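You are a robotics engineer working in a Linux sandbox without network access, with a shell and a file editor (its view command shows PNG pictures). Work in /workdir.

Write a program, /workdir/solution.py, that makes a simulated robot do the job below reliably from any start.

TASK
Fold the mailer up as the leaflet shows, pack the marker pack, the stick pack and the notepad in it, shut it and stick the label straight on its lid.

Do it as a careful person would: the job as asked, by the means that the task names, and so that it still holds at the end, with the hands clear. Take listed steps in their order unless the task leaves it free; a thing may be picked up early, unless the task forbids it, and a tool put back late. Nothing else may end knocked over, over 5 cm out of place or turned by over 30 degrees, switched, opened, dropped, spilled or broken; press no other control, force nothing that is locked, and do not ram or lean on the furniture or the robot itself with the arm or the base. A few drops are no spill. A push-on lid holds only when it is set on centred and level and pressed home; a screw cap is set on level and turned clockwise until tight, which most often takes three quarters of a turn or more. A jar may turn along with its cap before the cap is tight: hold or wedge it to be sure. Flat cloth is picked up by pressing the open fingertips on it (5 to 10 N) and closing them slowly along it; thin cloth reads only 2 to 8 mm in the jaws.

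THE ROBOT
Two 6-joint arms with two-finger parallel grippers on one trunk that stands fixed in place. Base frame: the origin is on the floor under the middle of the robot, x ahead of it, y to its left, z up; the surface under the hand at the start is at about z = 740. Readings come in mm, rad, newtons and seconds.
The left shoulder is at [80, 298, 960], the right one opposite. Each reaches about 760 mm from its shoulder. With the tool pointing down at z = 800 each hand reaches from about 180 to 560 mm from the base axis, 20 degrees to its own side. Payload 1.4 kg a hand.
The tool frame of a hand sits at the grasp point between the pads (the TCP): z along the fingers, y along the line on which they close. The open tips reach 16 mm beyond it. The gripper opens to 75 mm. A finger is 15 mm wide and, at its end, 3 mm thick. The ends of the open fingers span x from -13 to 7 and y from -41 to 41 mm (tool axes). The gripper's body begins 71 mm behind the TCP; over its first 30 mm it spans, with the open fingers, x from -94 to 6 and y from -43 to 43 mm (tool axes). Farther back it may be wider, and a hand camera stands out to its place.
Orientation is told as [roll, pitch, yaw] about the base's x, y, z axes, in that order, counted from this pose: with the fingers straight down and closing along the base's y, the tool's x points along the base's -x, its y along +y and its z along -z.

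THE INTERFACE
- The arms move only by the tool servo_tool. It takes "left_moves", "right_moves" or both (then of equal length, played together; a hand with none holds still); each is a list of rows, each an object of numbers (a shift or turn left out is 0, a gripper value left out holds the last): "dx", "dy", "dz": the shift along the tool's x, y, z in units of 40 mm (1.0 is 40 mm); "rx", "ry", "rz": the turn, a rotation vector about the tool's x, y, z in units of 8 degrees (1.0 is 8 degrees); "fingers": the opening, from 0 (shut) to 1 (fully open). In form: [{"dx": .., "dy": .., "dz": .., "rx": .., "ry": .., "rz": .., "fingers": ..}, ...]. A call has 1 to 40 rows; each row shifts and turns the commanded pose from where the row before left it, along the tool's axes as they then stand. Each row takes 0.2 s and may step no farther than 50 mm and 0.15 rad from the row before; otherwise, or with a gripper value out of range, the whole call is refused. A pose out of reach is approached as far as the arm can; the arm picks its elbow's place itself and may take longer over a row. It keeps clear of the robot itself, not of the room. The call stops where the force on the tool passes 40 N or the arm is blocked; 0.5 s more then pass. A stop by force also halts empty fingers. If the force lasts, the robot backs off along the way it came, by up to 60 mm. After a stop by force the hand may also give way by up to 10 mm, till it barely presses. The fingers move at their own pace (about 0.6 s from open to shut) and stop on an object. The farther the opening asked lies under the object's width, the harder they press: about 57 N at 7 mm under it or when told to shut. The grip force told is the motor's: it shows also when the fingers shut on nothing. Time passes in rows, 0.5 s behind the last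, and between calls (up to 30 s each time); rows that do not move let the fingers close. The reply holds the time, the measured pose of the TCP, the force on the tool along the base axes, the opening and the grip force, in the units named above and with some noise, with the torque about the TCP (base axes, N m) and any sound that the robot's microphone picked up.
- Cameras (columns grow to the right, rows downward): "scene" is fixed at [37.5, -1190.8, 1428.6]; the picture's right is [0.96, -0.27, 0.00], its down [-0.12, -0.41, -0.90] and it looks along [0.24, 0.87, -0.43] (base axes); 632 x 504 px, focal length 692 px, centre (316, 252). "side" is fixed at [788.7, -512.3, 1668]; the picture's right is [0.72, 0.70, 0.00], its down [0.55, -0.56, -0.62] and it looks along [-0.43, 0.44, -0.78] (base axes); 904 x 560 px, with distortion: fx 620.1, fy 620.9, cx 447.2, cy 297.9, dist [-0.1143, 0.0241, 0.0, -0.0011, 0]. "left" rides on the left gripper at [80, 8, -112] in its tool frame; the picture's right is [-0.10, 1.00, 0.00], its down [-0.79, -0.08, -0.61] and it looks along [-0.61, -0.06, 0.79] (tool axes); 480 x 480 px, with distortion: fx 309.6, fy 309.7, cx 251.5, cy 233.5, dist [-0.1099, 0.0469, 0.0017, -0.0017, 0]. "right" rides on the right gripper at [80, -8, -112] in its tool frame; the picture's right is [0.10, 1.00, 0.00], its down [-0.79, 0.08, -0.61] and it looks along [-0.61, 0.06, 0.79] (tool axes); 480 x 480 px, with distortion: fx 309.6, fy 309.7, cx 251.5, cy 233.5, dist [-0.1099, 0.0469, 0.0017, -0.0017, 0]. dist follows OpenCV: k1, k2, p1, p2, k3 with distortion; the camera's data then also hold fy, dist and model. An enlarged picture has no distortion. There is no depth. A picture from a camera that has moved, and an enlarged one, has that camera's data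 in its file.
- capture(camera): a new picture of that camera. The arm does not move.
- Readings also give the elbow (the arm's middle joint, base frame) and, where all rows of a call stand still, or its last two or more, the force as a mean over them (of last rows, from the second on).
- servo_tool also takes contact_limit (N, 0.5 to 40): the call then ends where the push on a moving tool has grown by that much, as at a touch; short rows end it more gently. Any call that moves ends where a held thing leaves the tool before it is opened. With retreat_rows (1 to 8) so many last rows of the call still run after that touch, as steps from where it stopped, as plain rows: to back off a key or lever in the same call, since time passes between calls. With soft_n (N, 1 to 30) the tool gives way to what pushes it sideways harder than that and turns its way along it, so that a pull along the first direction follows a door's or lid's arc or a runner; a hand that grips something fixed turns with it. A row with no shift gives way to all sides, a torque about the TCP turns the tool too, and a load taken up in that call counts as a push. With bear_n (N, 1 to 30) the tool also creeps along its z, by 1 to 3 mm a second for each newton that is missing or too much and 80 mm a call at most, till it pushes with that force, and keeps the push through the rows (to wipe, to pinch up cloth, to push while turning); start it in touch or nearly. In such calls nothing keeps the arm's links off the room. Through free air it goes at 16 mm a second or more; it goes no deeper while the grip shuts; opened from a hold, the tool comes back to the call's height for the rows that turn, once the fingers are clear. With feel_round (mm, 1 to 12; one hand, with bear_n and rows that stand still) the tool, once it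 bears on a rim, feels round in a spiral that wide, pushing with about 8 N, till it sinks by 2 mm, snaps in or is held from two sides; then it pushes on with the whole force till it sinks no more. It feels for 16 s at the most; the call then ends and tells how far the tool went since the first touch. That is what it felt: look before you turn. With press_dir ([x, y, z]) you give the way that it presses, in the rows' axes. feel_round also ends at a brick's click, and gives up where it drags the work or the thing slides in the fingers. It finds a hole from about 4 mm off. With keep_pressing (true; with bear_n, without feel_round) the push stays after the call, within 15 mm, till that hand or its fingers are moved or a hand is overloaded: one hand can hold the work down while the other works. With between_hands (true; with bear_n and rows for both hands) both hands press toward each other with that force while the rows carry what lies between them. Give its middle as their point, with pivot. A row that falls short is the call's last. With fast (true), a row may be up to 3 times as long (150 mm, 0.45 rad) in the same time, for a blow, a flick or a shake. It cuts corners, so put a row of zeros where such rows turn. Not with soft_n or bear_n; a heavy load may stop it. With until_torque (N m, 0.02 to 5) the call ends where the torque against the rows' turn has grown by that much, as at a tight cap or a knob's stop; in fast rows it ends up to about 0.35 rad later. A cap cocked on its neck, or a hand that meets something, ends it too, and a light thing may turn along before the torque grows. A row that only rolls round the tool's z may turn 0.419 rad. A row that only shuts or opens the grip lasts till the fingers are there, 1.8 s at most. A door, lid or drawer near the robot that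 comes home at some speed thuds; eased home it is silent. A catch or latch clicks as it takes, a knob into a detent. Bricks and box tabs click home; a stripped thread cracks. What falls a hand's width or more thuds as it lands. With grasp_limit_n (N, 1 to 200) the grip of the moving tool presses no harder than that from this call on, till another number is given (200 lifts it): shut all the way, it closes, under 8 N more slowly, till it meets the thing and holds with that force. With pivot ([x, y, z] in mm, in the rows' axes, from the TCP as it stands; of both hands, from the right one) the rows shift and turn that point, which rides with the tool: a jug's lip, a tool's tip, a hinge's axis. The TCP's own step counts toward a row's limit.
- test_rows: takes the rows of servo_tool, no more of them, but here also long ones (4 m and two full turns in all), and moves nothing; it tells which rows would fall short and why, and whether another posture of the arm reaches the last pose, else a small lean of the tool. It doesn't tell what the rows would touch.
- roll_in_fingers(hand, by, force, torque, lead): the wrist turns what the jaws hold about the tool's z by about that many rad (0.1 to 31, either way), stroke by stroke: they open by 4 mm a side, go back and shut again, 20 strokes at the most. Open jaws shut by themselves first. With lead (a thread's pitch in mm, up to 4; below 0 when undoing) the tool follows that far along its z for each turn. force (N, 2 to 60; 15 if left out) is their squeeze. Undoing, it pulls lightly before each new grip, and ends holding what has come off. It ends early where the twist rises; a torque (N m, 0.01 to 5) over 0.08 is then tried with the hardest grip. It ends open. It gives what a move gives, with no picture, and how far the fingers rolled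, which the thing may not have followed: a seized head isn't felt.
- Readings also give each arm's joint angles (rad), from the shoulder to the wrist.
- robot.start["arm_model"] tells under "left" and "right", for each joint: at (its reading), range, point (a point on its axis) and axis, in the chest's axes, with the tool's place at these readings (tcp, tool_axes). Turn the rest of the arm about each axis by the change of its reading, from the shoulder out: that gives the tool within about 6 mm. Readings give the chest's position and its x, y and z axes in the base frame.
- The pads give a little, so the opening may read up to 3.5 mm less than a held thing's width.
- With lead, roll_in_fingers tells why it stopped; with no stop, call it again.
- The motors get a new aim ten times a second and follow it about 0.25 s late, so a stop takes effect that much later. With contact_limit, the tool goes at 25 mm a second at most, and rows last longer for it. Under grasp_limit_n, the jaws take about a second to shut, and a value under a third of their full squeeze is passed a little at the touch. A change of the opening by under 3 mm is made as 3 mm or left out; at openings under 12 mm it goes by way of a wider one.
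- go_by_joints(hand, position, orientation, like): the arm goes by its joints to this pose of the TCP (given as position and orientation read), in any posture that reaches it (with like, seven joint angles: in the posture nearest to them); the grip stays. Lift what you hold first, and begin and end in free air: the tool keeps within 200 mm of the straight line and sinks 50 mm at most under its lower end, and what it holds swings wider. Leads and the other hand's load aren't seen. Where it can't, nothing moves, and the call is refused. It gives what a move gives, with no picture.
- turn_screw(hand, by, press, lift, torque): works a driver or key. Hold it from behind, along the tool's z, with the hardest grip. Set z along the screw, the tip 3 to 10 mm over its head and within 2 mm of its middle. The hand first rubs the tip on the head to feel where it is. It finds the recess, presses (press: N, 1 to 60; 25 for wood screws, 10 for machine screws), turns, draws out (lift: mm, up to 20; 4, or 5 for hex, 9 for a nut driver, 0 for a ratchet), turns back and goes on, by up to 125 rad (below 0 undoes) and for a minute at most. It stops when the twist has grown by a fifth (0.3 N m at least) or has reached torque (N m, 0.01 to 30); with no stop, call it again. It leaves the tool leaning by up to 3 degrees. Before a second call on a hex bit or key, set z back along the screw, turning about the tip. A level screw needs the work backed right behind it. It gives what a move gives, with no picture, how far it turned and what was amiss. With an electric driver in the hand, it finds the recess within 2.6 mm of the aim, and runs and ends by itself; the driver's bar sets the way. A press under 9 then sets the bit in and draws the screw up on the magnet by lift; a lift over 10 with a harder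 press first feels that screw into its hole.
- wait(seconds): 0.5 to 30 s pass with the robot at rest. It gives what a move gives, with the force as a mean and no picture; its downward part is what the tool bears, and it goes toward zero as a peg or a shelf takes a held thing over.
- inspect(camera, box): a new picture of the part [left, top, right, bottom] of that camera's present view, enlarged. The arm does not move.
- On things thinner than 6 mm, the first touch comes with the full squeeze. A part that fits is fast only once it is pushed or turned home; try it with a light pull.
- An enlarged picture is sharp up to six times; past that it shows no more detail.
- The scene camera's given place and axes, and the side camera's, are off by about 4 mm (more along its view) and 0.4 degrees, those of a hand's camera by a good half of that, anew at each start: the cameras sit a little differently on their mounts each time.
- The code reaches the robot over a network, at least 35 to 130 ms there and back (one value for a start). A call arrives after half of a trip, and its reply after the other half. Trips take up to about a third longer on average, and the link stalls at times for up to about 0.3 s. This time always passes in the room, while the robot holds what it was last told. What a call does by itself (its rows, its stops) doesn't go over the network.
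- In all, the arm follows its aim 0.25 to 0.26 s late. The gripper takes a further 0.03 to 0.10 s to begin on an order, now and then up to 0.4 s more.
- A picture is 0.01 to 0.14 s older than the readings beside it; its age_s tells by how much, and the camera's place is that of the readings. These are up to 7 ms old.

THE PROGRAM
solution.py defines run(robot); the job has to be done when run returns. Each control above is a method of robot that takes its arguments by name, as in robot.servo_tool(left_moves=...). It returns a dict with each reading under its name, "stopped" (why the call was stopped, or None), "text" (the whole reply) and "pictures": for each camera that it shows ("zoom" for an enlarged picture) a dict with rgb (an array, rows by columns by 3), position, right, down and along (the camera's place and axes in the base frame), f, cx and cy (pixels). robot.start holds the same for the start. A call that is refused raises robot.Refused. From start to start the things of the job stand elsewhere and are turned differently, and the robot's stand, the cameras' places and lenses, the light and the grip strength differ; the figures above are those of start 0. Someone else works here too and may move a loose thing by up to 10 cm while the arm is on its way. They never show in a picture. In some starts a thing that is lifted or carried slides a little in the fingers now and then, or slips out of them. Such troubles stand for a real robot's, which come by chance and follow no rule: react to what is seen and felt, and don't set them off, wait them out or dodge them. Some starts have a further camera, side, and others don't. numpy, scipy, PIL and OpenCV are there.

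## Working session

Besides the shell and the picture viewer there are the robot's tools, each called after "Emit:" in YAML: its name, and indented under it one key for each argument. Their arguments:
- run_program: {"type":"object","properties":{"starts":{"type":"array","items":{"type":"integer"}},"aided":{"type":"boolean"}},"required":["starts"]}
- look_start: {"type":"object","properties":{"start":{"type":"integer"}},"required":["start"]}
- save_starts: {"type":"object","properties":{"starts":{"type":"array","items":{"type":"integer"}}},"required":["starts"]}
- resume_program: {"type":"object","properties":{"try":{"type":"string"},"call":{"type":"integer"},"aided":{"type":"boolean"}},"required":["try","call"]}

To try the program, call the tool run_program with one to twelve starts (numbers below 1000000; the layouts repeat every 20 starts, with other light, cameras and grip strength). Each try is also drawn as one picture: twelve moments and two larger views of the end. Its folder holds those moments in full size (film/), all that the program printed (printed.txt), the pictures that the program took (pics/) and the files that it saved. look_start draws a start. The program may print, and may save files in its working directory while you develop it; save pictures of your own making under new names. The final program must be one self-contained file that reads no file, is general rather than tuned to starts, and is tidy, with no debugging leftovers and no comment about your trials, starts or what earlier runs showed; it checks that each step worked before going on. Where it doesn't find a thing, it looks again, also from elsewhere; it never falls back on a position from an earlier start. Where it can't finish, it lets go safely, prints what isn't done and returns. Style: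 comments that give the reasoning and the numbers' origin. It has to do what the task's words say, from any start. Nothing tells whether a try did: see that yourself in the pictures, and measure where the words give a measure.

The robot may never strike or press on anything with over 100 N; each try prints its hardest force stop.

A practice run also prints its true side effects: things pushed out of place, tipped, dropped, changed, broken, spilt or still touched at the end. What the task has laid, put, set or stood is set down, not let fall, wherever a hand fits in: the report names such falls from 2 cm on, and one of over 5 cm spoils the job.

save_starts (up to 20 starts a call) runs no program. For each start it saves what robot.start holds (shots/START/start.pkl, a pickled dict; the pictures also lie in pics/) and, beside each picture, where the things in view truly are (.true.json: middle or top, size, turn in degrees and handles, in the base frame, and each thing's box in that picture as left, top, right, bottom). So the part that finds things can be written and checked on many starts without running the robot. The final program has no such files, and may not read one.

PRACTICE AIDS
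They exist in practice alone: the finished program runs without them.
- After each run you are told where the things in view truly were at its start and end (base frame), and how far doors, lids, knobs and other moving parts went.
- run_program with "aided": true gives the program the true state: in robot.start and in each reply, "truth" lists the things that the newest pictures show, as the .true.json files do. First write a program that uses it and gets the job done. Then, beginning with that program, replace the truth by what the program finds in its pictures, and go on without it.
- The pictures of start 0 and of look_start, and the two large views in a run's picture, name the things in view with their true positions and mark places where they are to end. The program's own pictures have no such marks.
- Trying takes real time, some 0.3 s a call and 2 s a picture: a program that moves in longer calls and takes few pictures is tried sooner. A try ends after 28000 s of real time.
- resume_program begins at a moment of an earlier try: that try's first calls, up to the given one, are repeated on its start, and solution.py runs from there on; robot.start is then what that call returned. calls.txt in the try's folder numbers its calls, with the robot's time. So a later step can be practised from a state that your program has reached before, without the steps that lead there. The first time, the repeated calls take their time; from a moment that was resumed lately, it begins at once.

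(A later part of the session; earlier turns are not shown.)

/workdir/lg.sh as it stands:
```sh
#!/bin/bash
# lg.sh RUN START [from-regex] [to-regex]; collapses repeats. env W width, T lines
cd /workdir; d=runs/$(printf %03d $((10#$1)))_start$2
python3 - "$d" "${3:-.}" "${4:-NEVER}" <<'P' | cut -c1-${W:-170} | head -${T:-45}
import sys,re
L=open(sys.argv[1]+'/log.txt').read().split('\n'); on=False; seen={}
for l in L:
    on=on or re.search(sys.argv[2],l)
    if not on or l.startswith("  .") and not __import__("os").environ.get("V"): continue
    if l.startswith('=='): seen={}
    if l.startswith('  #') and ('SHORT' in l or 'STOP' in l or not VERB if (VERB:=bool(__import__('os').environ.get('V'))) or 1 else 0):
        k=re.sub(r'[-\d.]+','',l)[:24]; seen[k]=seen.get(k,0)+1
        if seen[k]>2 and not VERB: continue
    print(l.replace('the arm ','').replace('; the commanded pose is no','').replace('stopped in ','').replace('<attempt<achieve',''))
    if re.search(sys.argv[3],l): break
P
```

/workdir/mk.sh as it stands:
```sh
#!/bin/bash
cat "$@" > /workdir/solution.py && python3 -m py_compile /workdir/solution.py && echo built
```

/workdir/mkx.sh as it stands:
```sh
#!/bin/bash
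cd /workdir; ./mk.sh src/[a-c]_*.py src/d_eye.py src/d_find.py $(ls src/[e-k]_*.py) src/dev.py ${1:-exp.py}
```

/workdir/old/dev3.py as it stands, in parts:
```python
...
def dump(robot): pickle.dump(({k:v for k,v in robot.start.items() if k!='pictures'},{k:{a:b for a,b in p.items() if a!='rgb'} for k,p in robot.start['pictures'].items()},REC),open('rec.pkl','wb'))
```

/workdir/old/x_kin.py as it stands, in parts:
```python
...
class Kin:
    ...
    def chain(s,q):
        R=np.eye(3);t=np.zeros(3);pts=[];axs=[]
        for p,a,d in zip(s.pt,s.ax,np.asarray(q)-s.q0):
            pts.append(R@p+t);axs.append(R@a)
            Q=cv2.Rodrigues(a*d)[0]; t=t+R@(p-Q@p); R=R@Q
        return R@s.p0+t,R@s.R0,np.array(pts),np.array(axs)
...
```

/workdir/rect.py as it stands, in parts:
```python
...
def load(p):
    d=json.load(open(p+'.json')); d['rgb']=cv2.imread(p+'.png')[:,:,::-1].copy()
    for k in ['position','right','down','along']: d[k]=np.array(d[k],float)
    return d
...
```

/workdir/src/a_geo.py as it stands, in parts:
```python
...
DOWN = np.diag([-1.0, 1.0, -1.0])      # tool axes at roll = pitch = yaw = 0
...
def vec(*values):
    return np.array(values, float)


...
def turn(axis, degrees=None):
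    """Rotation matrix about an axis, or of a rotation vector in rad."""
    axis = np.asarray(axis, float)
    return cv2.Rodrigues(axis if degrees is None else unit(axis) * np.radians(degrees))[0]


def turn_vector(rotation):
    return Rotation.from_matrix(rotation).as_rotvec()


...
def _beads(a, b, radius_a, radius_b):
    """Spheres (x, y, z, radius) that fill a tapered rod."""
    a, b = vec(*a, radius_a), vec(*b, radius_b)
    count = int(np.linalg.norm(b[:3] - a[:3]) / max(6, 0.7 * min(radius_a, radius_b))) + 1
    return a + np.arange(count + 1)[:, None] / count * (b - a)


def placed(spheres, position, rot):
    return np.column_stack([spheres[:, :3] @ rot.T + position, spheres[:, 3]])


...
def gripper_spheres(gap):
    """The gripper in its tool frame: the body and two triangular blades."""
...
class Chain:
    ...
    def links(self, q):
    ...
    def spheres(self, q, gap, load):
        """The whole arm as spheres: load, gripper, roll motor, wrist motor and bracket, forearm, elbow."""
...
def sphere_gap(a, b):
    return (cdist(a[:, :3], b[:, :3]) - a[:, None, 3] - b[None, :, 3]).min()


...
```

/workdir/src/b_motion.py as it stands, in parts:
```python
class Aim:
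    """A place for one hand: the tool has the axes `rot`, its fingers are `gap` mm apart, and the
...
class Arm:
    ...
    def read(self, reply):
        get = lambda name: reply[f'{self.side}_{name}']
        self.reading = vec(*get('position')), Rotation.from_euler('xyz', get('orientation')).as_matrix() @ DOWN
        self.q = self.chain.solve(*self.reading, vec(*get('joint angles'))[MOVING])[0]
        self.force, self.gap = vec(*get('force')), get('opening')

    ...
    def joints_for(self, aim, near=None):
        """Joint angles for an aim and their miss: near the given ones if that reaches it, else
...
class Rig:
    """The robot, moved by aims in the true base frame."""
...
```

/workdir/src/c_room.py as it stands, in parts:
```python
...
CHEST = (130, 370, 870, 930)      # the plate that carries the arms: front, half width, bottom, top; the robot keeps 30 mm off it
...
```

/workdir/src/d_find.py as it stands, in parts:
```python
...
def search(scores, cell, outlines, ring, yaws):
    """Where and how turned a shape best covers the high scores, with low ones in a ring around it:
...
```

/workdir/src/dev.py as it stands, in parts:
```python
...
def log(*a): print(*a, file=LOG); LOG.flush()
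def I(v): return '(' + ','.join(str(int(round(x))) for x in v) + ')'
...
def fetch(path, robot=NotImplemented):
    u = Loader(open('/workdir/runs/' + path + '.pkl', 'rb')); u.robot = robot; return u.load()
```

```bash
cd /workdir && V=1 T=32 W=170 ./lg.sh 101 24 "== survey"; grep -h "SHORT" runs/10[01]_*/log.txt runs/09[3-9]_*/log.txt | grep "robot's body\|itself" | sed 's/.*row [0-9]*: //' | cut -c1-200 | awk '{print}' | sort | uniq | head -30
```

```text
== survey done, call 111, 151s real, cpu 17, clock 175
  .#112 travel l(25,-251,77) e(2,1,1) F(0,0,1) o75    > 
 #114 notepad seen (233,401,76) err (-1,3,0) z9 t0
  .#115 travel l(24,-254,42) e(2,2,1) F(0,1,2) o75    > 
  .#121 touch left 1.6
  .#122 carry l(24,-253,7) e(2,2,1) F(0,-1,-3) o75    > 
  .#123 carry l(25,-254,8) e(3,1,2) F(1,1,1) o50    > 
  .#125 carry l(24,-254,42) e(2,1,1) F(-2,0,-3) o50    > 
  #126 SHORT left hand : row 13 (row 13: would meet the robot's body; short by 2.0 mm and 0.07 rad) travel<carry<set_aside<lay_out {'l': '(-47,6,145,30,88,74)', 'r': '(-7
  #127 travel l(13,-270,42) e(7,10,1) F(-3,0,-2) o50    > 
  #128 SHORT left hand : row 1 (row 1: would meet the robot's body; short by 5.0 mm and 0.122 rad) travel<carry<set_aside<lay_out {'l': '(-47,6,146,30,88,74)', 'r': '(-7,
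  #129 travel l(14,-270,42) e(7,9,1) F(-2,0,-1) o50    > 
  .#130 carry l(12,-270,42) e(-1,0,0) F(-2,0,0) o57    > 
  .#131 carry l(14,-270,123) e(1,1,1) F(1,1,-1) o57    > 
  .#133 travel l(62,-288,250) e(1,-2,1) F(-1,0,-3) o57    > 
 #135 notepad seen (230,418,120) err (-1,1,-2) z9 t0
  .#136 travel l(12,-270,76) e(-2,1,0) F(-1,0,1) o75    > 
 #138 notepad seen (229,420,122) err (-2,3,0) z9 t0
  #139 SHORT left hand : row 1 (row 1: would meet the robot's body; short by 11.0 mm and 0.017 rad) travel<reach<carry<set_aside {'l': '(-47,0,142,38,88,72)', 'r': '(-7,5
  #140 travel l(11,-270,71) e(-2,3,30) F(0,1,2) o75    > 
  #141 SHORT left hand : row 1 (row 1: would meet the robot's body; short by 15.0 mm and 0.017 rad) travel<reach<carry<set_aside {'l': '(-47,0,142,38,88,72)', 'r': '(-7,5
  #142 travel l(12,-270,71) e(-2,3,30) F(0,0,1) o75    > 
!! Broke off: the left hand was held up
  .#143 travel l(27,-168,192) e(4,-3,2) F(2,-2,-1) o75    > 
  .#145 travel l(19,-38,200) e(1,0,-1) F(3,-2,-1) o75    > 
  .#148 travel r(92,133,130) e(2,1,2) F(5,-1,0) o0    > 
 #152 look4 [413,218,-141] e(1,0)+0.3 sh0.93 
  .#153 travel r(443,346,190) e(3,-1,0) F(-1,0,-1) o0    > 
  .#154 travel l(12,-274,76) e(-1,-1,0) F(-2,0,1) o75    > 
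 #156 notepad seen (228,421,122) err (-2,4,0) z9 t0
  #157 SHORT left hand : row 1 (row 1: would meet the robot's body; short by 16.0 mm and 0.0 rad) travel<reach<carry<set_aside {'l': '(-47,0,142,39,89,73)', 'r': '(-8,5,1
  #158 travel l(10,-275,73) e(-4,-1,32) F(0,0,2) o75    > 
the arm would meet the robot's body; short by 1.0 mm and 0.07 rad) travel<carry<attempt<set_aside {'l': '(-34,27,135,47,71,27)', 'r': '(-7,2,111,67,90,-7)'}
the arm would meet the robot's body; short by 10.0 mm and 0.017 rad) carry<attempt<achieve {'l': '(-36,25,135,49,70,31)', 'r': '(-6,1,110,71,92,-4)'}
the arm would meet the robot's body; short by 10.0 mm and 0.035 rad) carry<attempt<set_aside {'l': '(-38,23,138,46,68,32)', 'r': '(-7,2,111,67,90,-7)'}
the arm would meet the robot's body; short by 10.0 mm and 0.122 rad) travel<carry<attempt<achieve {'l': '(-37,25,136,47,69,30)', 'r': '(-6,2,110,70,92,-4)'}
the arm would meet the robot's body; short by 11.0 mm and 0.0 rad) peel<attempt<achieve<front_wall {'l': '(63,32,114,36,86,-28)', 'r': '(24,74,47,76,62,110)'}
the arm would meet the robot's body; short by 11.0 mm and 0.017 rad) travel<reach<carry<set_aside {'l': '(-47,0,142,38,88,72)', 'r': '(-7,5,108,70,88,-3)'}
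the arm would meet the robot's body; short by 13.0 mm and 0.0 rad) travel<take_from<above<find_pack {'l': '(0,-15,134,65,90,-1)', 'r': '(-6,2,109,71,92,-4)'}
the arm would meet the robot's body; short by 13.0 mm and 0.122 rad) travel<carry<attempt<achieve {'l': '(-37,24,136,48,69,30)', 'r': '(-6,1,109,71,92,-5)'}
the arm would meet the robot's body; short by 13.0 mm and 0.122 rad) travel<carry<attempt<achieve {'l': '(-37,25,136,47,69,30)', 'r': '(-6,2,110,70,92,-4)'}
the arm would meet the robot's body; short by 14.0 mm and 0.0 rad) travel<reach<carry<set_aside {'l': '(-47,0,142,37,88,74)', 'r': '(-7,5,108,72,89,-1)'}
the arm would meet the robot's body; short by 14.0 mm and 0.017 rad) travel<reach<carry<set_aside {'l': '(-47,0,142,37,88,74)', 'r': '(-7,5,108,72,89,-1)'}
the arm would meet the robot's body; short by 14.0 mm and 0.035 rad) travel<take_from<above<find_pack {'l': '(-3,-16,134,66,90,-5)', 'r': '(-7,2,111,67,90,-7)'}
the arm would meet the robot's body; short by 14.0 mm and 0.122 rad) travel<carry<attempt<achieve {'l': '(-36,25,135,49,70,31)', 'r': '(-6,1,110,71,92,-4)'}
the arm would meet the robot's body; short by 14.0 mm and 0.14 rad) travel<carry<attempt<set_aside {'l': '(-39,23,138,45,67,34)', 'r': '(-7,2,111,67,90,-7)'}
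the arm would meet the robot's body; short by 15.0 mm and 0.017 rad) travel<reach<carry<set_aside {'l': '(-47,0,142,38,88,72)', 'r': '(-7,5,108,70,88,-3)'}
the arm would meet the robot's body; short by 15.0 mm and 0.035 rad) travel<take_from<above<find_pack {'l': '(-1,-15,134,65,90,-1)', 'r': '(-6,2,109,71,92,-4)'}
the arm would meet the robot's body; short by 16.0 mm and 0.0 rad) travel<reach<carry<set_aside {'l': '(-47,0,142,39,89,73)', 'r': '(-8,5,108,71,89,-2)'}
the arm would meet the robot's body; short by 16.0 mm and 0.017 rad) travel<carry<attempt<set_aside {'l': '(-41,20,137,53,66,34)', 'r': '(-7,2,111,67,90,-6)'}
the arm would meet the robot's body; short by 17.0 mm and 0.017 rad) travel<reach<carry<set_aside {'l': '(-47,0,142,39,89,73)', 'r': '(-8,5,108,71,89,-2)'}
the arm would meet the robot's body; short by 17.0 mm and 0.07 rad) travel<take_from<calibrate<survey {'l': '(46,-37,140,47,96,6)', 'r': '(-6,1,111,67,90,-7)'}
the arm would meet the robot's body; short by 2.0 mm and 0.052 rad) travel<carry<attempt<achieve {'l': '(37,16,141,49,114,-45)', 'r': '(-6,2,109,71,92,-4)'}
the arm would meet the robot's body; short by 2.0 mm and 0.07 rad) travel<carry<attempt<achieve {'l': '(-35,28,135,47,69,28)', 'r': '(-6,2,109,71,92,-4)'}
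the arm would meet the robot's body; short by 2.0 mm and 0.07 rad) travel<carry<set_aside<lay_out {'l': '(-47,6,145,30,88,74)', 'r': '(-7,5,108,70,88,-3)'}
the arm would meet the robot's body; short by 2.0 mm and 0.087 rad) travel<carry<attempt<achieve {'l': '(-34,28,135,47,70,27)', 'r': '(-6,2,109,71,92,-4)'}
the arm would meet the robot's body; short by 2.0 mm and 0.087 rad) travel<carry<attempt<set_aside {'l': '(-33,27,134,48,72,26)', 'r': '(-7,2,111,67,90,-7)'}
the arm would meet the robot's body; short by 4.0 mm and 0.0 rad) stroke<drag_to<lay_out<see_through {'l': '(28,55,78,45,72,27)', 'r': '(17,21,140,6,75,14)'}
the arm would meet the robot's body; short by 4.0 mm and 0.035 rad) travel<carry<attempt<set_aside {'l': '(-39,23,138,46,67,34)', 'r': '(-7,2,111,67,90,-7)'}
the arm would meet the robot's body; short by 5.0 mm and 0.122 rad) travel<carry<set_aside<lay_out {'l': '(-47,6,146,30,88,74)', 'r': '(-7,5,108,70,88,-3)'}
the arm would meet the robot's body; short by 6.0 mm and 0.07 rad) travel<carry<attempt<set_aside {'l': '(-38,23,138,47,68,32)', 'r': '(-7,2,111,67,90,-7)'}
the arm would meet the robot's body; short by 7.0 mm and 0.0 rad) peel<attempt<achieve<front_wall {'l': '(65,31,115,29,88,-24)', 'r': '(26,63,65,44,56,-16)'}
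```

```bash
cd /workdir && export OMP_NUM_THREADS=1 OPENBLAS_NUM_THREADS=1 && cat > q2.py <<'E'
exec(open('vis.py').read())
import ast
rig,room,eyes,spy=fetch('101_start24/cp_survey')
seen=set()
for f in sorted(glob.glob('runs/09[3-9]_*/log.txt')+glob.glob('runs/10*/log.txt')):
    for l in open(f):
        if "robot's body" in l and 'SHORT' in l and '{' in l:
            side='left' if 'SHORT left' in l else 'right'
            q=np.radians(ast.literal_eval(ast.literal_eval(l[l.index('{'):].strip())[side[0]]))
            key=(side,tuple((np.degrees(q)/6).round()))
            if key in seen: continue
            seen.add(key)
            ch=rig.arms[side].chain; s=ch.spheres(q,50,np.zeros((0,4))); x,y,z,r=s.T
            chest = np.linalg.norm(np.maximum(0, [x - CHEST[0], abs(y) - CHEST[1], CHEST[2] - z, z - CHEST[3]]), axis=0) - r
            i=chest.argmin(); p,rot,pts,_=ch.links(q)
            hand=s[:len(gripper_spheres(50))+len(ch.behind)]
            base=_beads((80,ch.points[0][1],930),(80,ch.points[0][1],990),45,45)
            d=cdist(hand[:,:3],base[:,:3])-hand[:,3:]-45; j=d.min(1).argmin()
            print(f[5:16],side[0],I(np.degrees(q)),'tcp',I(p),'chest %.0f'%chest[i],I(s[i]),'upper %.0f'%sphere_gap(placed(ch.behind, p, rot), _beads(pts[1], pts[2], 45, 38)),'base %.0f'%d.min(),I(hand[j]))
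print(rig.arms['left'].chain.points)
E
python3 q2.py
```

```text
093_start1/ l (63,32,114,36,86,-28) tcp (204,37,774) chest 34 (170,-42,845,13) upper 156 base 160 (223,129,896,20)
093_start12 l (46,-37,140,47,96,5) tcp (205,169,944) chest 49 (177,150,962,7) upper -9 base -20 (98,261,1004,20)
093_start12 l (-41,20,137,53,66,34) tcp (211,312,837) chest 36 (179,362,887,13) upper 51 base 57 (201,316,991,20)
093_start12 l (-38,23,138,47,68,32) tcp (209,310,815) chest 38 (181,361,866,13) upper 49 base 51 (195,308,968,20)
093_start12 l (-33,27,134,48,72,26) tcp (209,313,804) chest 49 (193,311,957,20) upper 46 base 49 (193,311,957,20)
093_start12 l (-4,-15,134,66,90,-5) tcp (190,313,913) chest 52 (185,286,901,3) upper -8 base 0 (109,323,1043,20)
093_start12 l (-3,-16,134,66,90,-5) tcp (191,311,915) chest 53 (186,284,902,3) upper -8 base -0 (108,322,1044,20)
093_start12 l (-39,23,138,46,67,34) tcp (215,313,814) chest 41 (184,362,865,13) upper 54 base 56 (201,310,967,20)
093_start12 l (-36,25,135,49,70,31) tcp (212,314,813) chest 45 (188,366,866,13) upper 52 base 57 (201,311,967,20)
093_start12 l (0,-15,134,65,90,-1) tcp (194,301,912) chest 57 (190,274,899,3) upper -10 base -4 (111,310,1041,20)
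093_start12 l (37,16,141,49,114,-45) tcp (215,303,833) chest 40 (183,258,888,13) upper 85 base 60 (183,258,888,13)
093_start12 l (-34,28,135,47,70,27) tcp (208,308,802) chest 47 (188,364,853,13) upper 46 base 49 (194,310,955,20)
093_start12 l (-35,28,135,47,69,28) tcp (210,309,804) chest 47 (188,364,854,13) upper 49 base 52 (196,312,957,20)
093_start12 l (-37,24,136,48,69,30) tcp (212,314,814) chest 43 (186,366,866,13) upper 49 base 52 (197,312,967,20)
093_start3/ l (65,31,115,29,88,-24) tcp (208,12,773) chest 33 (170,-62,848,13) upper 165 base 167 (213,115,887,20)
101_start21 r (17,21,140,6,75,14) tcp (294,-173,759) chest 40 (188,-224,858,20) upper 101 base 86 (188,-224,858,20)
101_start24 l (-47,6,145,30,88,74) tcp (233,415,799) chest 62 (197,402,867,13) upper 120 base 110 (197,402,867,13)
101_start24 l (-47,0,142,38,88,72) tcp (234,417,829) chest 62 (197,404,896,13) upper 121 base 102 (197,404,896,13)
[[  59.8  299.9  919. ]
 [  70.   317.1  959.9]
 [  73.8  323.6 1223.8]
 [ 202.   540.9 1222.1]
 [ 222.2  575.1 1148.2]
 [ 202.1  541.2 1112.8]]
```

```bash
cd /workdir && cat > exp.py <<'E'
def run(robot):
    rig = Rig(robot); arm = rig.arms['left']; out = []
    def row(a, b):
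        shift = a[1].T @ (b[0] - a[0]); spin = turn_vector(a[1].T @ b[1])
        return dict(zip(('dx', 'dy', 'dz', 'rx', 'ry', 'rz', 'fingers'), map(float, [*shift / 40, *np.degrees(spin) / 8, 0.7])))
    for z, y, yaw, pitch in itertools.product((765, 810, 880), (60, 200, 300, 380, 440, 520), (-80, -30, 20, 70, 120), (0, 20)):
        rot = turn(Z, yaw) @ turn(Y, pitch) @ DOWN
        poses = [arm.reading] + [(vec(x, y, z), rot) for x in range(330, 100, -6)]
        r = robot.test_rows(left_moves=[row(a, b) for a, b in zip(poses, poses[1:])])
        out.append((z, y, yaw, pitch, r['text']))
    pickle.dump((out, robot.start['arm_model'], robot.start['chest position']), open('probe.pkl', 'wb'))
E
./mkx.sh
```

```text
built
```

Emit:
run_program:
  starts: [24]
  aided: true

```text
start 24: the program ran to its end; ended at 18 s after 180 calls; force stops 0; side effects: none; picture: runs/102_start24/film.png
truly, at the start (base frame, mm): mailer middle [413.0, 218.0, 741.0], turned -141.0 degrees; marker pack middle [323.0, 533.0, 750.0], turned -141.0 degrees; mailer inside top [415.0, 215.0, 743.0], turned -141.0 degrees; stick pack middle [453.0, 467.0, 750.0], turned -58.0 degrees; notepad middle [234.0, 398.0, 749.0], turned -104.0 degrees; label middle [385.0, -205.0, 815.0], turned -102.0 degrees; mailer right inner wall middle [252.0, 87.0, 741.0], turned to 0.0 degrees (shut 90.0, open 0.0); mailer right wall top middle [280.0, 109.0, 741.0], turned to 0.0 degrees (shut 90.0, open 0.0); mailer right outer wall middle [307.0, 132.0, 741.0], turned to 0.0 degrees (shut 90.0, open 0.0); mailer right back ear middle [373.0, 63.0, 741.0], turned to 0.0 degrees (shut 90.0, open 0.0); mailer right front ear middle [253.0, 210.0, 741.0], turned to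 -0.0 degrees (shut 90.0, open 0.0); mailer right lid wing middle [445.0, -5.0, 741.0], turned to 0.0 degrees (shut 90.0, open 0.0); mailer back wall middle [474.0, 143.0, 741.0], turned to -0.0 degrees (shut 90.0, open 0.0); mailer front wall middle [352.0, 292.0, 741.0], turned to 0.0 degrees (shut 90.0, open 0.0); mailer lid middle [534.0, 70.0, 741.0], turned to 0.0 degrees (shut 90.0, open 0.0); label feeder middle [425.0, -214.0, 777.0], turned -102.0 degrees
truly, at the end (base frame, mm): mailer middle [413.0, 218.0, 741.0], turned -141.0 degrees; marker pack middle [323.0, 533.0, 750.0], turned -141.0 degrees; mailer inside top [415.0, 215.0, 743.0], turned -141.0 degrees; stick pack middle [453.0, 467.0, 750.0], turned -58.0 degrees; notepad middle [234.0, 398.0, 749.0], turned -104.0 degrees; label middle [385.0, -205.0, 815.0], turned -102.0 degrees; mailer right inner wall middle [252.0, 87.0, 741.0], turned to 0.0 degrees (shut 90.0, open 0.0); mailer right wall top middle [280.0, 109.0, 741.0], turned to 0.0 degrees (shut 90.0, open 0.0); mailer right outer wall middle [307.0, 132.0, 741.0], turned to 0.0 degrees (shut 90.0, open 0.0); mailer right back ear middle [373.0, 63.0, 741.0], turned to 0.0 degrees (shut 90.0, open 0.0); mailer right front ear middle [253.0, 210.0, 741.0], turned to -0.0 degrees (shut 90.0, open 0.0); mailer right lid wing middle [445.0, -5.0, 741.0], turned to 0.0 degrees (shut 90.0, open 0.0); mailer back wall middle [474.0, 143.0, 741.0], turned to -0.0 degrees (shut 90.0, open 0.0); mailer front wall middle [352.0, 292.0, 741.0], turned to 0.0 degrees (shut 90.0, open 0.0); mailer lid middle [534.0, 70.0, 741.0], turned to 0.0 degrees (shut 90.0, open 0.0); label feeder middle [425.0, -214.0, 777.0], turned -102.0 degrees
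truly, parts that move: mailer right inner wall turns from 90 (shut) to 0 (open) degrees: 0 at the start, 0 to 0 on the way, 0 at the end; mailer right wall top turns from 90 (shut) to 0 (open) degrees: 0 at the start, 0 to 0 on the way, 0 at the end; mailer right outer wall turns from 90 (shut) to 0 (open) degrees: 0 at the start, 0 to 0 on the way, 0 at the end; mailer right back ear turns from 90 (shut) to 0 (open) degrees: 0 at the start, 0 to 0 on the way, 0 at the end; mailer right front ear turns from 90 (shut) to 0 (open) degrees: -0 at the start, -0 to -0 on the way, -0 at the end; mailer right lid wing turns from 90 (shut) to 0 (open) degrees: 0 at the start, 0 to 0 on the way, 0 at the end; mailer back wall turns from 90 (shut) to 0 (open) degrees: -0 at the start, -0 to -0 on the way, -0 at the end; mailer front wall turns from 90 (shut) to 0 (open) degrees: 0 at the start, 0 to 0 on the way, 0 at the end
```

```bash
cd /workdir && export OMP_NUM_THREADS=1 OPENBLAS_NUM_THREADS=1 && cat > q3.py <<'E'
exec(open('vis.py').read())
out,model,chest=pickle.load(open('runs/102_start24/probe.pkl','rb'))
rig,room,eyes,spy=fetch('101_start24/cp_survey'); arm=rig.arms['left']; ch=arm.chain; arm.true=ch
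print(out[40][4][:500])
R=[]
for z,y,yaw,pitch,text in out:
    m=re.search(r'row (\d+)\b[^\n]*',text)
    if not m: continue
    row=int(m[1]); 
    if row<=1 or 'body' not in m[0][:90]: continue
    x=330-6*(row-1)+3; rot=turn(Z,yaw)@turn(Y,pitch)@DOWN
    q,miss=arm.joints_for(Aim(vec(x,y,z)+16*rot[:,2],rot))
    s=ch.spheres(q,50,np.zeros((0,4))); X_,Y_,Z_,r=s.T
    c = np.linalg.norm(np.maximum(0, [X_ - CHEST[0], abs(Y_) - CHEST[1], CHEST[2] - Z_, Z_ - CHEST[3]]), axis=0) - r
    i=c.argmin(); p,rot,pts,_=ch.links(q)
    R.append((q,x,y,z,yaw,pitch))
    if pitch==0 and z!=810 or c[i]>45: print(z,y,yaw,pitch,'x',x,I(np.degrees(q)),'chest %.0f'%c[i],I(s[i]),I((s[i,:3]-p)@rot),'up %.0f'%sphere_gap(placed(ch.behind, p, rot), _beads(pts[1], pts[2], 45, 38)))
pickle.dump(R,open('v/R.pkl','wb'))
print(len(R))
E
python3 q3.py
```

```text
left hand would fall short: row 19, 20, 21, 22, 23, 24, 25, 26, 27, 28, 29, 30, 31, 32, 33, 34, 35, 36, 37, 38, 39 (row 19: the arm would meet the robot's body; short by 4.0 mm and 0.0 rad; no clear posture reaches the last pose from here)
765 440 70 0 x 159 (-58,13,148,19,90,12) chest -20 (120,356,888,20) (92,8,-123) up 31
765 520 -30 0 x 135 (-60,15,145,20,90,-90) chest 89 (185,447,833,13) (-80,-38,-68) up 132
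765 520 -30 20 x 135 (-47,23,143,19,109,-76) chest 94 (174,463,834,15) (-34,-30,-86) up 142
810 440 20 20 x 159 (-42,20,131,47,97,-21) chest 48 (115,432,957,20) (92,8,-123) up 57
810 520 -30 0 x 129 (-62,5,142,33,90,-92) chest 78 (179,447,878,13) (-80,-38,-68) up 127
810 520 -30 20 x 135 (-47,13,141,31,109,-76) chest 82 (170,456,860,13) (-42,-38,-68) up 135
880 200 20 0 x 135 (36,-26,148,59,90,56) chest -10 (126,235,931,11) (-3,36,-51) up 53
880 200 70 0 x 159 (27,-31,150,61,90,97) chest -10 (127,215,931,11) (-3,36,-51) up 39
880 380 -30 0 x 153 (-24,-26,148,59,90,-54) chest -3 (138,347,931,11) (-3,-36,-51) up 53
880 380 70 0 x 159 (-47,-20,144,56,90,23) chest 14 (132,387,873,4) (2,28,7) up -7
880 380 120 0 x 159 (-57,-27,148,59,90,63) chest -10 (126,365,931,11) (-3,36,-51) up 51
880 440 70 0 x 135 (-64,-11,138,53,90,6) chest 53 (96,356,1003,20) (92,8,-123) up -9
25
```

```bash
cd /workdir && export OMP_NUM_THREADS=1 OPENBLAS_NUM_THREADS=1 && cat > q3.py <<'E'
exec(open('vis.py').read())
out,model,chest=pickle.load(open('runs/102_start24/probe.pkl','rb'))
rig,room,eyes,spy=fetch('101_start24/cp_survey'); arm=rig.arms['left']; ch=arm.chain; arm.true=ch
for z,y,yaw,pitch,text in out:
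    if z!=810 or pitch: continue
    m=re.search(r'row (\d+)\b[^\n]*\(row \d+: ([^;]*);',text)
    if not m: print(z,y,yaw,text[:60]); continue
    row=int(m[1]); 
    x=330-6*(row-1)+3; rot=turn(Z,yaw)@turn(Y,pitch)@DOWN
    q,miss=arm.joints_for(Aim(vec(x,y,z)+16*rot[:,2],rot))
    s=ch.spheres(q,50,np.zeros((0,4))); X_,Y_,Z_,r=s.T
    c = np.linalg.norm(np.maximum(0, [X_ - CHEST[0], abs(Y_) - CHEST[1], CHEST[2] - Z_, Z_ - CHEST[3]]), axis=0) - r
    i=c.argmin(); p,rot,pts,_=ch.links(q)
    print(y,yaw,'x',x,m[2][-14:],I(np.degrees(q)),'chest %.0f'%c[i],I((s[i,:3]-p)@rot),'up %.0f'%sphere_gap(placed(ch.behind, p, rot), _beads(pts[1], pts[2], 45, 38)))
print(np.degrees(ch.limits).T)
E
python3 q3.py
```

```text
60 -80 x 333  the other arm (45,37,96,47,90,-35) chest 98 (202,-171,-256) up 187
60 -30 x 333  the other arm (40,38,93,49,90,10) chest 96 (256,53,-254) up 153
60 20 x 333  the other arm (36,34,100,46,90,56) chest 94 (92,8,-123) up 210
60 70 x 333  the other arm (35,28,111,42,90,105) chest 109 (-112,260,-267) up 212
60 120 x 333  the shoulder) (37,21,120,38,90,118) chest 115 (-160,218,-273) up 195
200 -80 x 327  the other arm (28,20,122,38,90,-52) chest 116 (104,-193,-274) up 174
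200 -30 x 195  the other arm (35,2,145,33,90,5) chest -17 (92,8,-123) up -3
200 20 x 189 e robot's body (26,-3,150,33,90,46) chest -17 (92,8,-123) up 55
200 70 x 219 e robot's body (19,-4,151,33,90,89) chest 30 (92,8,-123) up 87
200 120 x 333  the shoulder) (13,11,135,34,90,118) chest 121 (-144,188,-279) up 155
300 -80 x 219 e robot's body (15,-7,154,33,90,-65) chest 39 (-5,-38,-68) up 75
300 -30 x 195 e robot's body (7,-7,153,33,90,-23) chest -17 (92,8,-123) up 8
300 20 x 219 e robot's body (-4,0,148,33,90,16) chest -17 (92,8,-123) up -3
300 70 x 219 e robot's body (-13,-5,152,33,90,57) chest 30 (92,8,-123) up 72
300 120 x 249 e robot's body (-13,-7,154,33,90,107) chest 33 (-80,38,-68) up 75
380 -80 x 219 e robot's body (-12,-7,154,33,90,-92) chest 39 (-5,-38,-68) up 74
380 -30 x 195 e robot's body (-19,-5,152,33,90,-49) chest 37 (-5,-38,-68) up 71
380 20 x 189 e robot's body (-29,-2,149,33,90,-9) chest -17 (92,8,-123) up -7
380 70 x 219 e robot's body (-35,2,145,33,90,35) chest 30 (92,8,-123) up 43
380 120 x 249 e robot's body (-35,0,147,33,90,85) chest 58 (-42,38,-68) up 108
440 -80 x 219 e robot's body (-30,-2,149,33,90,-110) chest 50 (-42,-38,-68) up 96
440 -30 x 195 e robot's body (-34,1,146,33,90,-64) chest 48 (-5,-38,-68) up 113
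440 20 x 153 e robot's body (-49,0,147,33,90,-29) chest 26 (92,8,-123) up 40
440 70 x 141 e robot's body (-62,1,147,33,90,8) chest -17 (92,8,-123) up -8
440 120 x 219 e robot's body (-52,5,142,33,90,68) chest 64 (-5,38,-68) up 127
520 -80 x 273  the shoulder) (-39,16,129,36,90,-118) chest 119 (-151,-201,-277) up 174
520 -30 x 129 e robot's body (-62,5,142,33,90,-92) chest 78 (-80,-38,-68) up 127
810 520 20 every row is in reach
810 520 70 every row is in reach
810 520 120 every row is in reach
[[-148.  -88.    2.  -88.    2. -118.]
 [ 173.  118.  175.   88.  178.  118.]]
```

```bash
cd /workdir && cat mock.py k5.py; for s in 37; do echo "#### $s"; T=60 W=170 ./lg.sh 101 $s "== survey"; done
```

```text
"""kinematic stand-in robot for smoke tests: follows rows, feels the table/pack heights roughly; eyes are stubs"""
exec(open('/workdir/vis.py').read())
class Mock:
    class Refused(Exception): pass
    def __init__(s, rig, room):
        s.rig, s.room, s.start = rig, room, None; s.pose = {k: [a.reading[0].copy(), a.reading[1].copy(), a.gap] for k, a in rig.arms.items()}; s.r = dict(rig.reply); s.width = 3
    def reply(s):
        r = dict(s.r, stopped=None, text='', clock=s.r['clock'] + 1)
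        for k, (p, R, g) in s.pose.items():
            a = s.rig.arms[k]; q = a.chain.solve(p, R, a.q)[0]; j = np.zeros(7); j[MOVING] = q; z = a.aim_at(q, g).at[2]
            r.update({k + '_position': p, k + '_orientation': Rotation.from_matrix(R @ DOWN).as_euler('xyz'), k + '_joint angles': j, k + '_opening': max(g, s.width), k + '_force': [0, 0, max(0, 3 * (s.floor(a.aim_at(q, g).at) - z))]})
        s.r = r; return r
    def floor(s, at): return TABLE
    def servo_tool(s, left_moves=(), right_moves=(), **kw):
        for k, rows in (('left', left_moves), ('right', right_moves)):
            for w in rows:
                p = s.pose[k]; p[0] = p[0] + p[1] @ vec(w['dx'], w['dy'], w['dz']) * 40; p[1] = p[1] @ turn(np.radians(8 * vec(w['rx'], w['ry'], w['rz']))); p[2] = 75 * w['fingers']
        return s.reply()
    def wait(s, seconds): return s.reply()
    def go_by_joints(s, hand, position, orientation, like=None):
        s.pose[hand][:2] = vec(*position), Rotation.from_euler('xyz', orientation).as_matrix() @ DOWN; return s.reply()
class Blind:
    def __init__(s, eyes): s.room, s.label, s.fixed = eyes.room, eyes.label, []
    def track(s, e): s.room.box = s.room.box.but(e)
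    def find_pack(s, n, *a, **k): return s.room.things[n]
    seek_pack = find_pack
    def in_tray(s, *a): return True
def mocked(path):
    rig, room, eyes, spy = fetch(path); m = Mock(rig, room); spy.robot = m; spy.Refused = m.Refused; spy.box = room.box
    for k, a in rig.arms.items(): m.pose[k][:2] = a.told[0].copy(), a.told[1].copy()
    rig.verbose = False
    return rig, room, Blind(eyes), m
exec(open('mock.py').read())
def T(name,f):
    t0=time.time(); n=rig.robot.n
    try: f()
    except Unfinished as e: print('  UNF',e)
    print(name,rig.robot.n-n,'calls',round(time.time()-t0),'s',I(pose_of(room.box)))
which=sys.argv[1]
if which=='pack':
  for r in ('096_start23','096_start34','096_start36'):
    rig,room,eyes,m=mocked(r+'/cp_walls'); P=Packer(rig,room,eyes); print(r,{k[:4]:I((t.x,t.y,t.yaw)) for k,t in room.things.items()})
    P.nudge=lambda *a: (Packer.nudge(P,*a), print('nudged',a[1],I(room.things[a[1]].at(0,0))))
    P.carry=lambda n,p: (setattr(m,'width',PACKS[n][1]), print('carry',n), Packer.carry(P,n,p))[2]
    m.floor=lambda at: TABLE+20*any(t.flat_gap(at)<1 for k,t in room.things.items() if k in PACKS)
    for name in PACKS: T(name,lambda:P.pack(name))
if which=='tray':
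    rig,room,eyes,m=mocked('096_start24/cp_survey'); P=Packer(rig,room,eyes); F=Folder(rig,room,eyes)
    P.carry=lambda n,p: (setattr(m,'width',PACKS[n][1]), print('carry',n), Packer.carry(P,n,p), setattr(m,'width',3))[2]
    T('lay',P.lay_out); T('front',F.front_wall)
    for f in (F.front_ear,F.back_ear,F.side_flap):
        for s in (-1,1): T(f.__name__+str(s),lambda:f(s))
    F.roll=lambda s: (print('roll',s,I(pose_of(room.box)),room.clearance(HAND[s],roll_path(room.box,s)[:5])),room.tabs.update({s:2})); T('walls',F.walls)
if which=='shut':
  for r in ('096_start21','096_start34'):
    rig,room,eyes,m=mocked(r+'/cp_w+'); S=Shutter(rig,room,eyes); L=Labeller(rig,room,eyes)
    T('shut',lambda:S.tuck_in(L.needs(S.best_place)))
    for lid in (2,25):
      for more in (0,6,12): print(lid,more,[[int(max(-99,g)) for g in room.gaps('right',p,[],None,45)] for p in shut_paths(room.box.but({'lid':lid}),more)][0])
#### 37
== survey done, call 110, 152s real, cpu 16, clock 160
 #113 notepad seen (234,286,57) err (0,1,0) z9 t0
 #136 notepad seen (290,414,58) err (-1,2,-1) z9 t0
 #139 marker pack seen (404,386,81) err (2,2,-2) z10 t0
 #166 marker pack seen (392,436,91) err (3,5,-1) z10 t0
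 #174 look4 [371,85,-163] e(2,1)-0.0 sh0.73 
 #191 look4 [384,62,-125] e(3,1)+0.1 sh0.77 
 #209 look4 [374,40,-91] e(3,-1)+0.1 sh0.80 
 #226 look4 [381,47,-90] e(4,-1)+0.0 sh0.80 
== lay done, call 226, 335s real, cpu 36, clock 331
 #243 look4 [397,48,-90] e(3,0)+0.2 sh0.87 
 #281 look3 [400,52,-91] e(5,0)-0.1 sh0.83 front=0-2
 #291 look4 [400,52,-91] e(3,-1)-0.3 sh0.89 front=0-2 frontE-=0+1 frontE+=0+2
 #317 look3 [399,54,-91] e(5,1)-0.5 sh0.85 front=10-1
 #334 look4 [400,54,-91] e(3,-1)-0.5 sh0.86 front=88+1 frontE-=-15+0 frontE+=-15-1
== front done, call 334, 561s real, cpu 51, clock 527
 #357 look4 [398,54,-91] e(3,0)+0.4 sh0.90 frontE-=91+1 front=88+2
== fe- done, call 357, 641s real, cpu 57, clock 581
 #381 look4 [400,52,-89] e(3,-1)-0.3 sh0.88 frontE+=89+2 front=88+1
== fe+ done, call 381, 717s real, cpu 63, clock 641
 #407 look3 [400,53,-89] e(2,-1)-0.5 sh0.80 backE-=11-0
 #420 look4 [400,53,-89] e(3,1)-0.4 sh0.89 backE-=95+1
== be- done, call 420, 812s real, cpu 70, clock 712
 #445 look3 [400,53,-89] e(3,0)-0.2 sh0.83 backE+=11+1
 #458 look4 [400,53,-89] e(3,0)-0.4 sh0.88 backE+=93+2
== be+ done, call 458, 897s real, cpu 77, clock 782
 #484 look3 [401,55,-89] e(3,-3)-0.8 sh0.75 outer-=0-1 top-=7+8 inner-=29-7
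 #502 look4 [401,55,-89] e(2,-1)-0.6 sh0.83 outer-=25-1 top-=6+1 inner-=35+1
== sf- done, call 502, 983s real, cpu 83, clock 852
 #518 look4 [391,46,-83] e(3,0)+0.1 sh0.90 
 #543 look3 [391,46,-83] e(6,0)+0.2 sh0.78 outer+=0+0 top+=2+4 inner+=20-3
 #560 look4 [391,46,-83] e(5,0)+0.1 sh0.86 outer+=18+1 top+=4+2 inner+=40-1
== sf+ done, call 560, 1095s real, cpu 91, clock 958
 #571 look3 [376,36,-82 t2] e(7,-1)-0.2 sh0.64 back=13+4 backE-=95-14 backE+=91-93
 #584 look3 [363,30,-82 t3] e(7,0)-0.3 sh0.46 back=35+5 backE-=90-75 backE+=92-14
 #584 look3 [363,30,-82 t3] e(6,0)-0.2 sh0.46 back=35+5 backE-=90-75 backE+=92-14
 #589 look3 [363,30,-82 t4] e(2,-2)-0.5 sh0.31 front=88-25 back=35+8 frontE+=89-93 backE+=92-14 outer+=18+1 top+=4-2 inner+=40-7 frontE-=91-106 backE-=90-74 outer-=24+6 t
 #589 look3 [363,30,-82 t4] e(2,0)-0.5 sh0.30 front=88-23 back=35+9 frontE+=89-104 backE+=92-17 outer+=18-3 top+=4-4 inner+=40-6 frontE-=91-108 backE-=90-83 outer-=24+5 t
 #594 look3 [363,30,-82 t4] e(4,1)-0.6 sh0.28 front=88-27 back=35+9 frontE+=89-96 backE+=92-39 outer+=18+8 top+=4-3 inner+=40-9 frontE-=91-108 backE-=90-80 outer-=24+9 to
 #594 look3 [363,30,-82 t4] e(3,2)-1.0 sh0.29 front=88-25 back=35+9 frontE+=89-98 backE+=92-37 outer+=18+9 top+=4-3 inner+=40-14 frontE-=91-108 backE-=90-80 outer-=24+11 
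 #599 look3 [363,30,-82 t4] e(-2,0)-3.0 sh0.31 front=88-27 back=34+10 frontE+=89-94 backE+=92-19 outer+=18+13 top+=4+1 inner+=40-28 frontE-=91-109 backE-=90-80 outer-=24+
 #599 look3 [363,30,-82 t4] e(3,-3)-0.5 sh0.27 front=88-27 back=34+6 frontE+=89-96 backE+=92-19 outer+=18-2 top+=4+7 inner+=40-4 frontE-=91-106 backE-=90-71 outer-=24+6 t
!! Broke off: the mailer is not where or how it should be
 #611 look4 [367,30,-82 t14] e(8,21)+0.1 sh0.19 front=88-16 back=14-14 frontE+=89-72 backE+=92+15 outer+=17-2 top+=4-1 inner+=40+13 frontE-=91-89 backE-=90-70 outer-=24-0
 #611 look4 [367,30,-82 t14] e(-2,13)-3.9 sh0.19 front=88-9 back=14-16 frontE+=89-83 backE+=92-48 outer+=17+10 top+=4+1 inner+=40-0 frontE-=91-88 backE-=90-74 outer-=24+1
 #619 look4 [367,30,-82 t14] e(7,20)-0.1 sh0.20 front=88-29 back=14-14 frontE+=89-33 backE+=92+36 outer+=17-4 top+=4-6 inner+=40-13 frontE-=91-101 backE-=90-78 outer-=24+
 #619 look4 [367,30,-82 t14] e(5,20)-0.7 sh0.20 front=88-26 back=14-14 frontE+=89-83 backE+=92+28 outer+=17+3 top+=4-9 inner+=40-20 frontE-=91-103 backE-=90-74 outer-=24+
 #627 look4 [367,30,-82 t14] e(9,21)-0.5 sh0.23 front=88-24 back=14-16 frontE+=89-101 backE+=92-57 outer+=17-10 top+=4-9 inner+=40+27 frontE-=91-93 backE-=90+3 outer-=24+
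 #627 look4 [367,30,-82 t14] e(16,16)-0.2 sh0.22 front=88-12 back=14-19 frontE+=89-111 backE+=92-42 outer+=17-11 top+=4-12 inner+=40+43 frontE-=91-103 backE-=90-45 outer-
 #635 look4 [367,30,-82 t14] e(17,21)-0.3 sh0.28 front=88-24 back=14-18 frontE+=89-106 backE+=92-27 outer+=17+12 top+=4-14 inner+=40-7 frontE-=91-40 backE-=90-81 outer-=2
 #635 look4 [367,30,-82 t14] e(17,23)-0.5 sh0.26 front=88-26 back=14-18 frontE+=89-96 backE+=92-28 outer+=17-4 top+=4-7 inner+=40+33 frontE-=91+41 backE-=90-80 outer-=24+
!! Broke off: the mailer is not where or how it should be
 #645 look4 [367,30,-82 t14] e(7,20)-0.7 sh0.17 front=88+2 back=14-14 frontE+=89-97 backE+=92+25 outer+=17+9 top+=4-11 inner+=40-10 frontE-=91-56 backE-=90-83 outer-=24+2
 #645 look4 [367,30,-82 t14] e(4,14)-3.6 sh0.22 front=88-13 back=14-17 frontE+=89-76 backE+=92-45 outer+=17+9 top+=4-13 inner+=40-4 frontE-=91-66 backE-=90-85 outer-=24+1
 #653 look4 [367,30,-82 t14] e(6,18)-2.7 sh0.19 front=88-22 back=14-18 frontE+=89-79 backE+=92+26 outer+=17+19 top+=4-19 inner+=40-2 frontE-=91-100 backE-=90-80 outer-=24
 #653 look4 [367,30,-82 t14] e(4,16)-3.7 sh0.22 front=88-20 back=14-17 frontE+=89-76 backE+=92-47 outer+=17+11 top+=4-18 inner+=40+12 frontE-=91-104 backE-=90+22 outer-=2
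 #661 look4 [367,30,-82 t14] e(4,6)-1.6 sh0.26 front=88-9 back=14-16 frontE+=89-80 backE+=92-46 outer+=17+17 top+=4-22 inner+=40-0 frontE-=91-88 backE-=90-76 outer-=24+17
 #661 look4 [367,30,-82 t14] e(3,7)-1.9 sh0.23 front=88-10 back=14-16 frontE+=89-79 backE+=92+15 outer+=17+13 top+=4-24 inner+=40+22 frontE-=91-88 backE-=90+47 outer-=24+
 #669 look4 [367,30,-82 t14] e(6,8)-1.7 sh0.26 front=88-11 back=14-16 frontE+=89-79 backE+=92-41 outer+=17+12 top+=4-25 inner+=40-5 frontE-=91-88 backE-=90+44 outer-=24+1
 #669 look4 [367,30,-82 t14] e(5,11)-2.3 sh0.18 front=88-13 back=14-15 frontE+=89-79 backE+=92+18 outer+=17+10 top+=4-24 inner+=40-5 frontE-=91-88 backE-=90-78 outer-=24+
```

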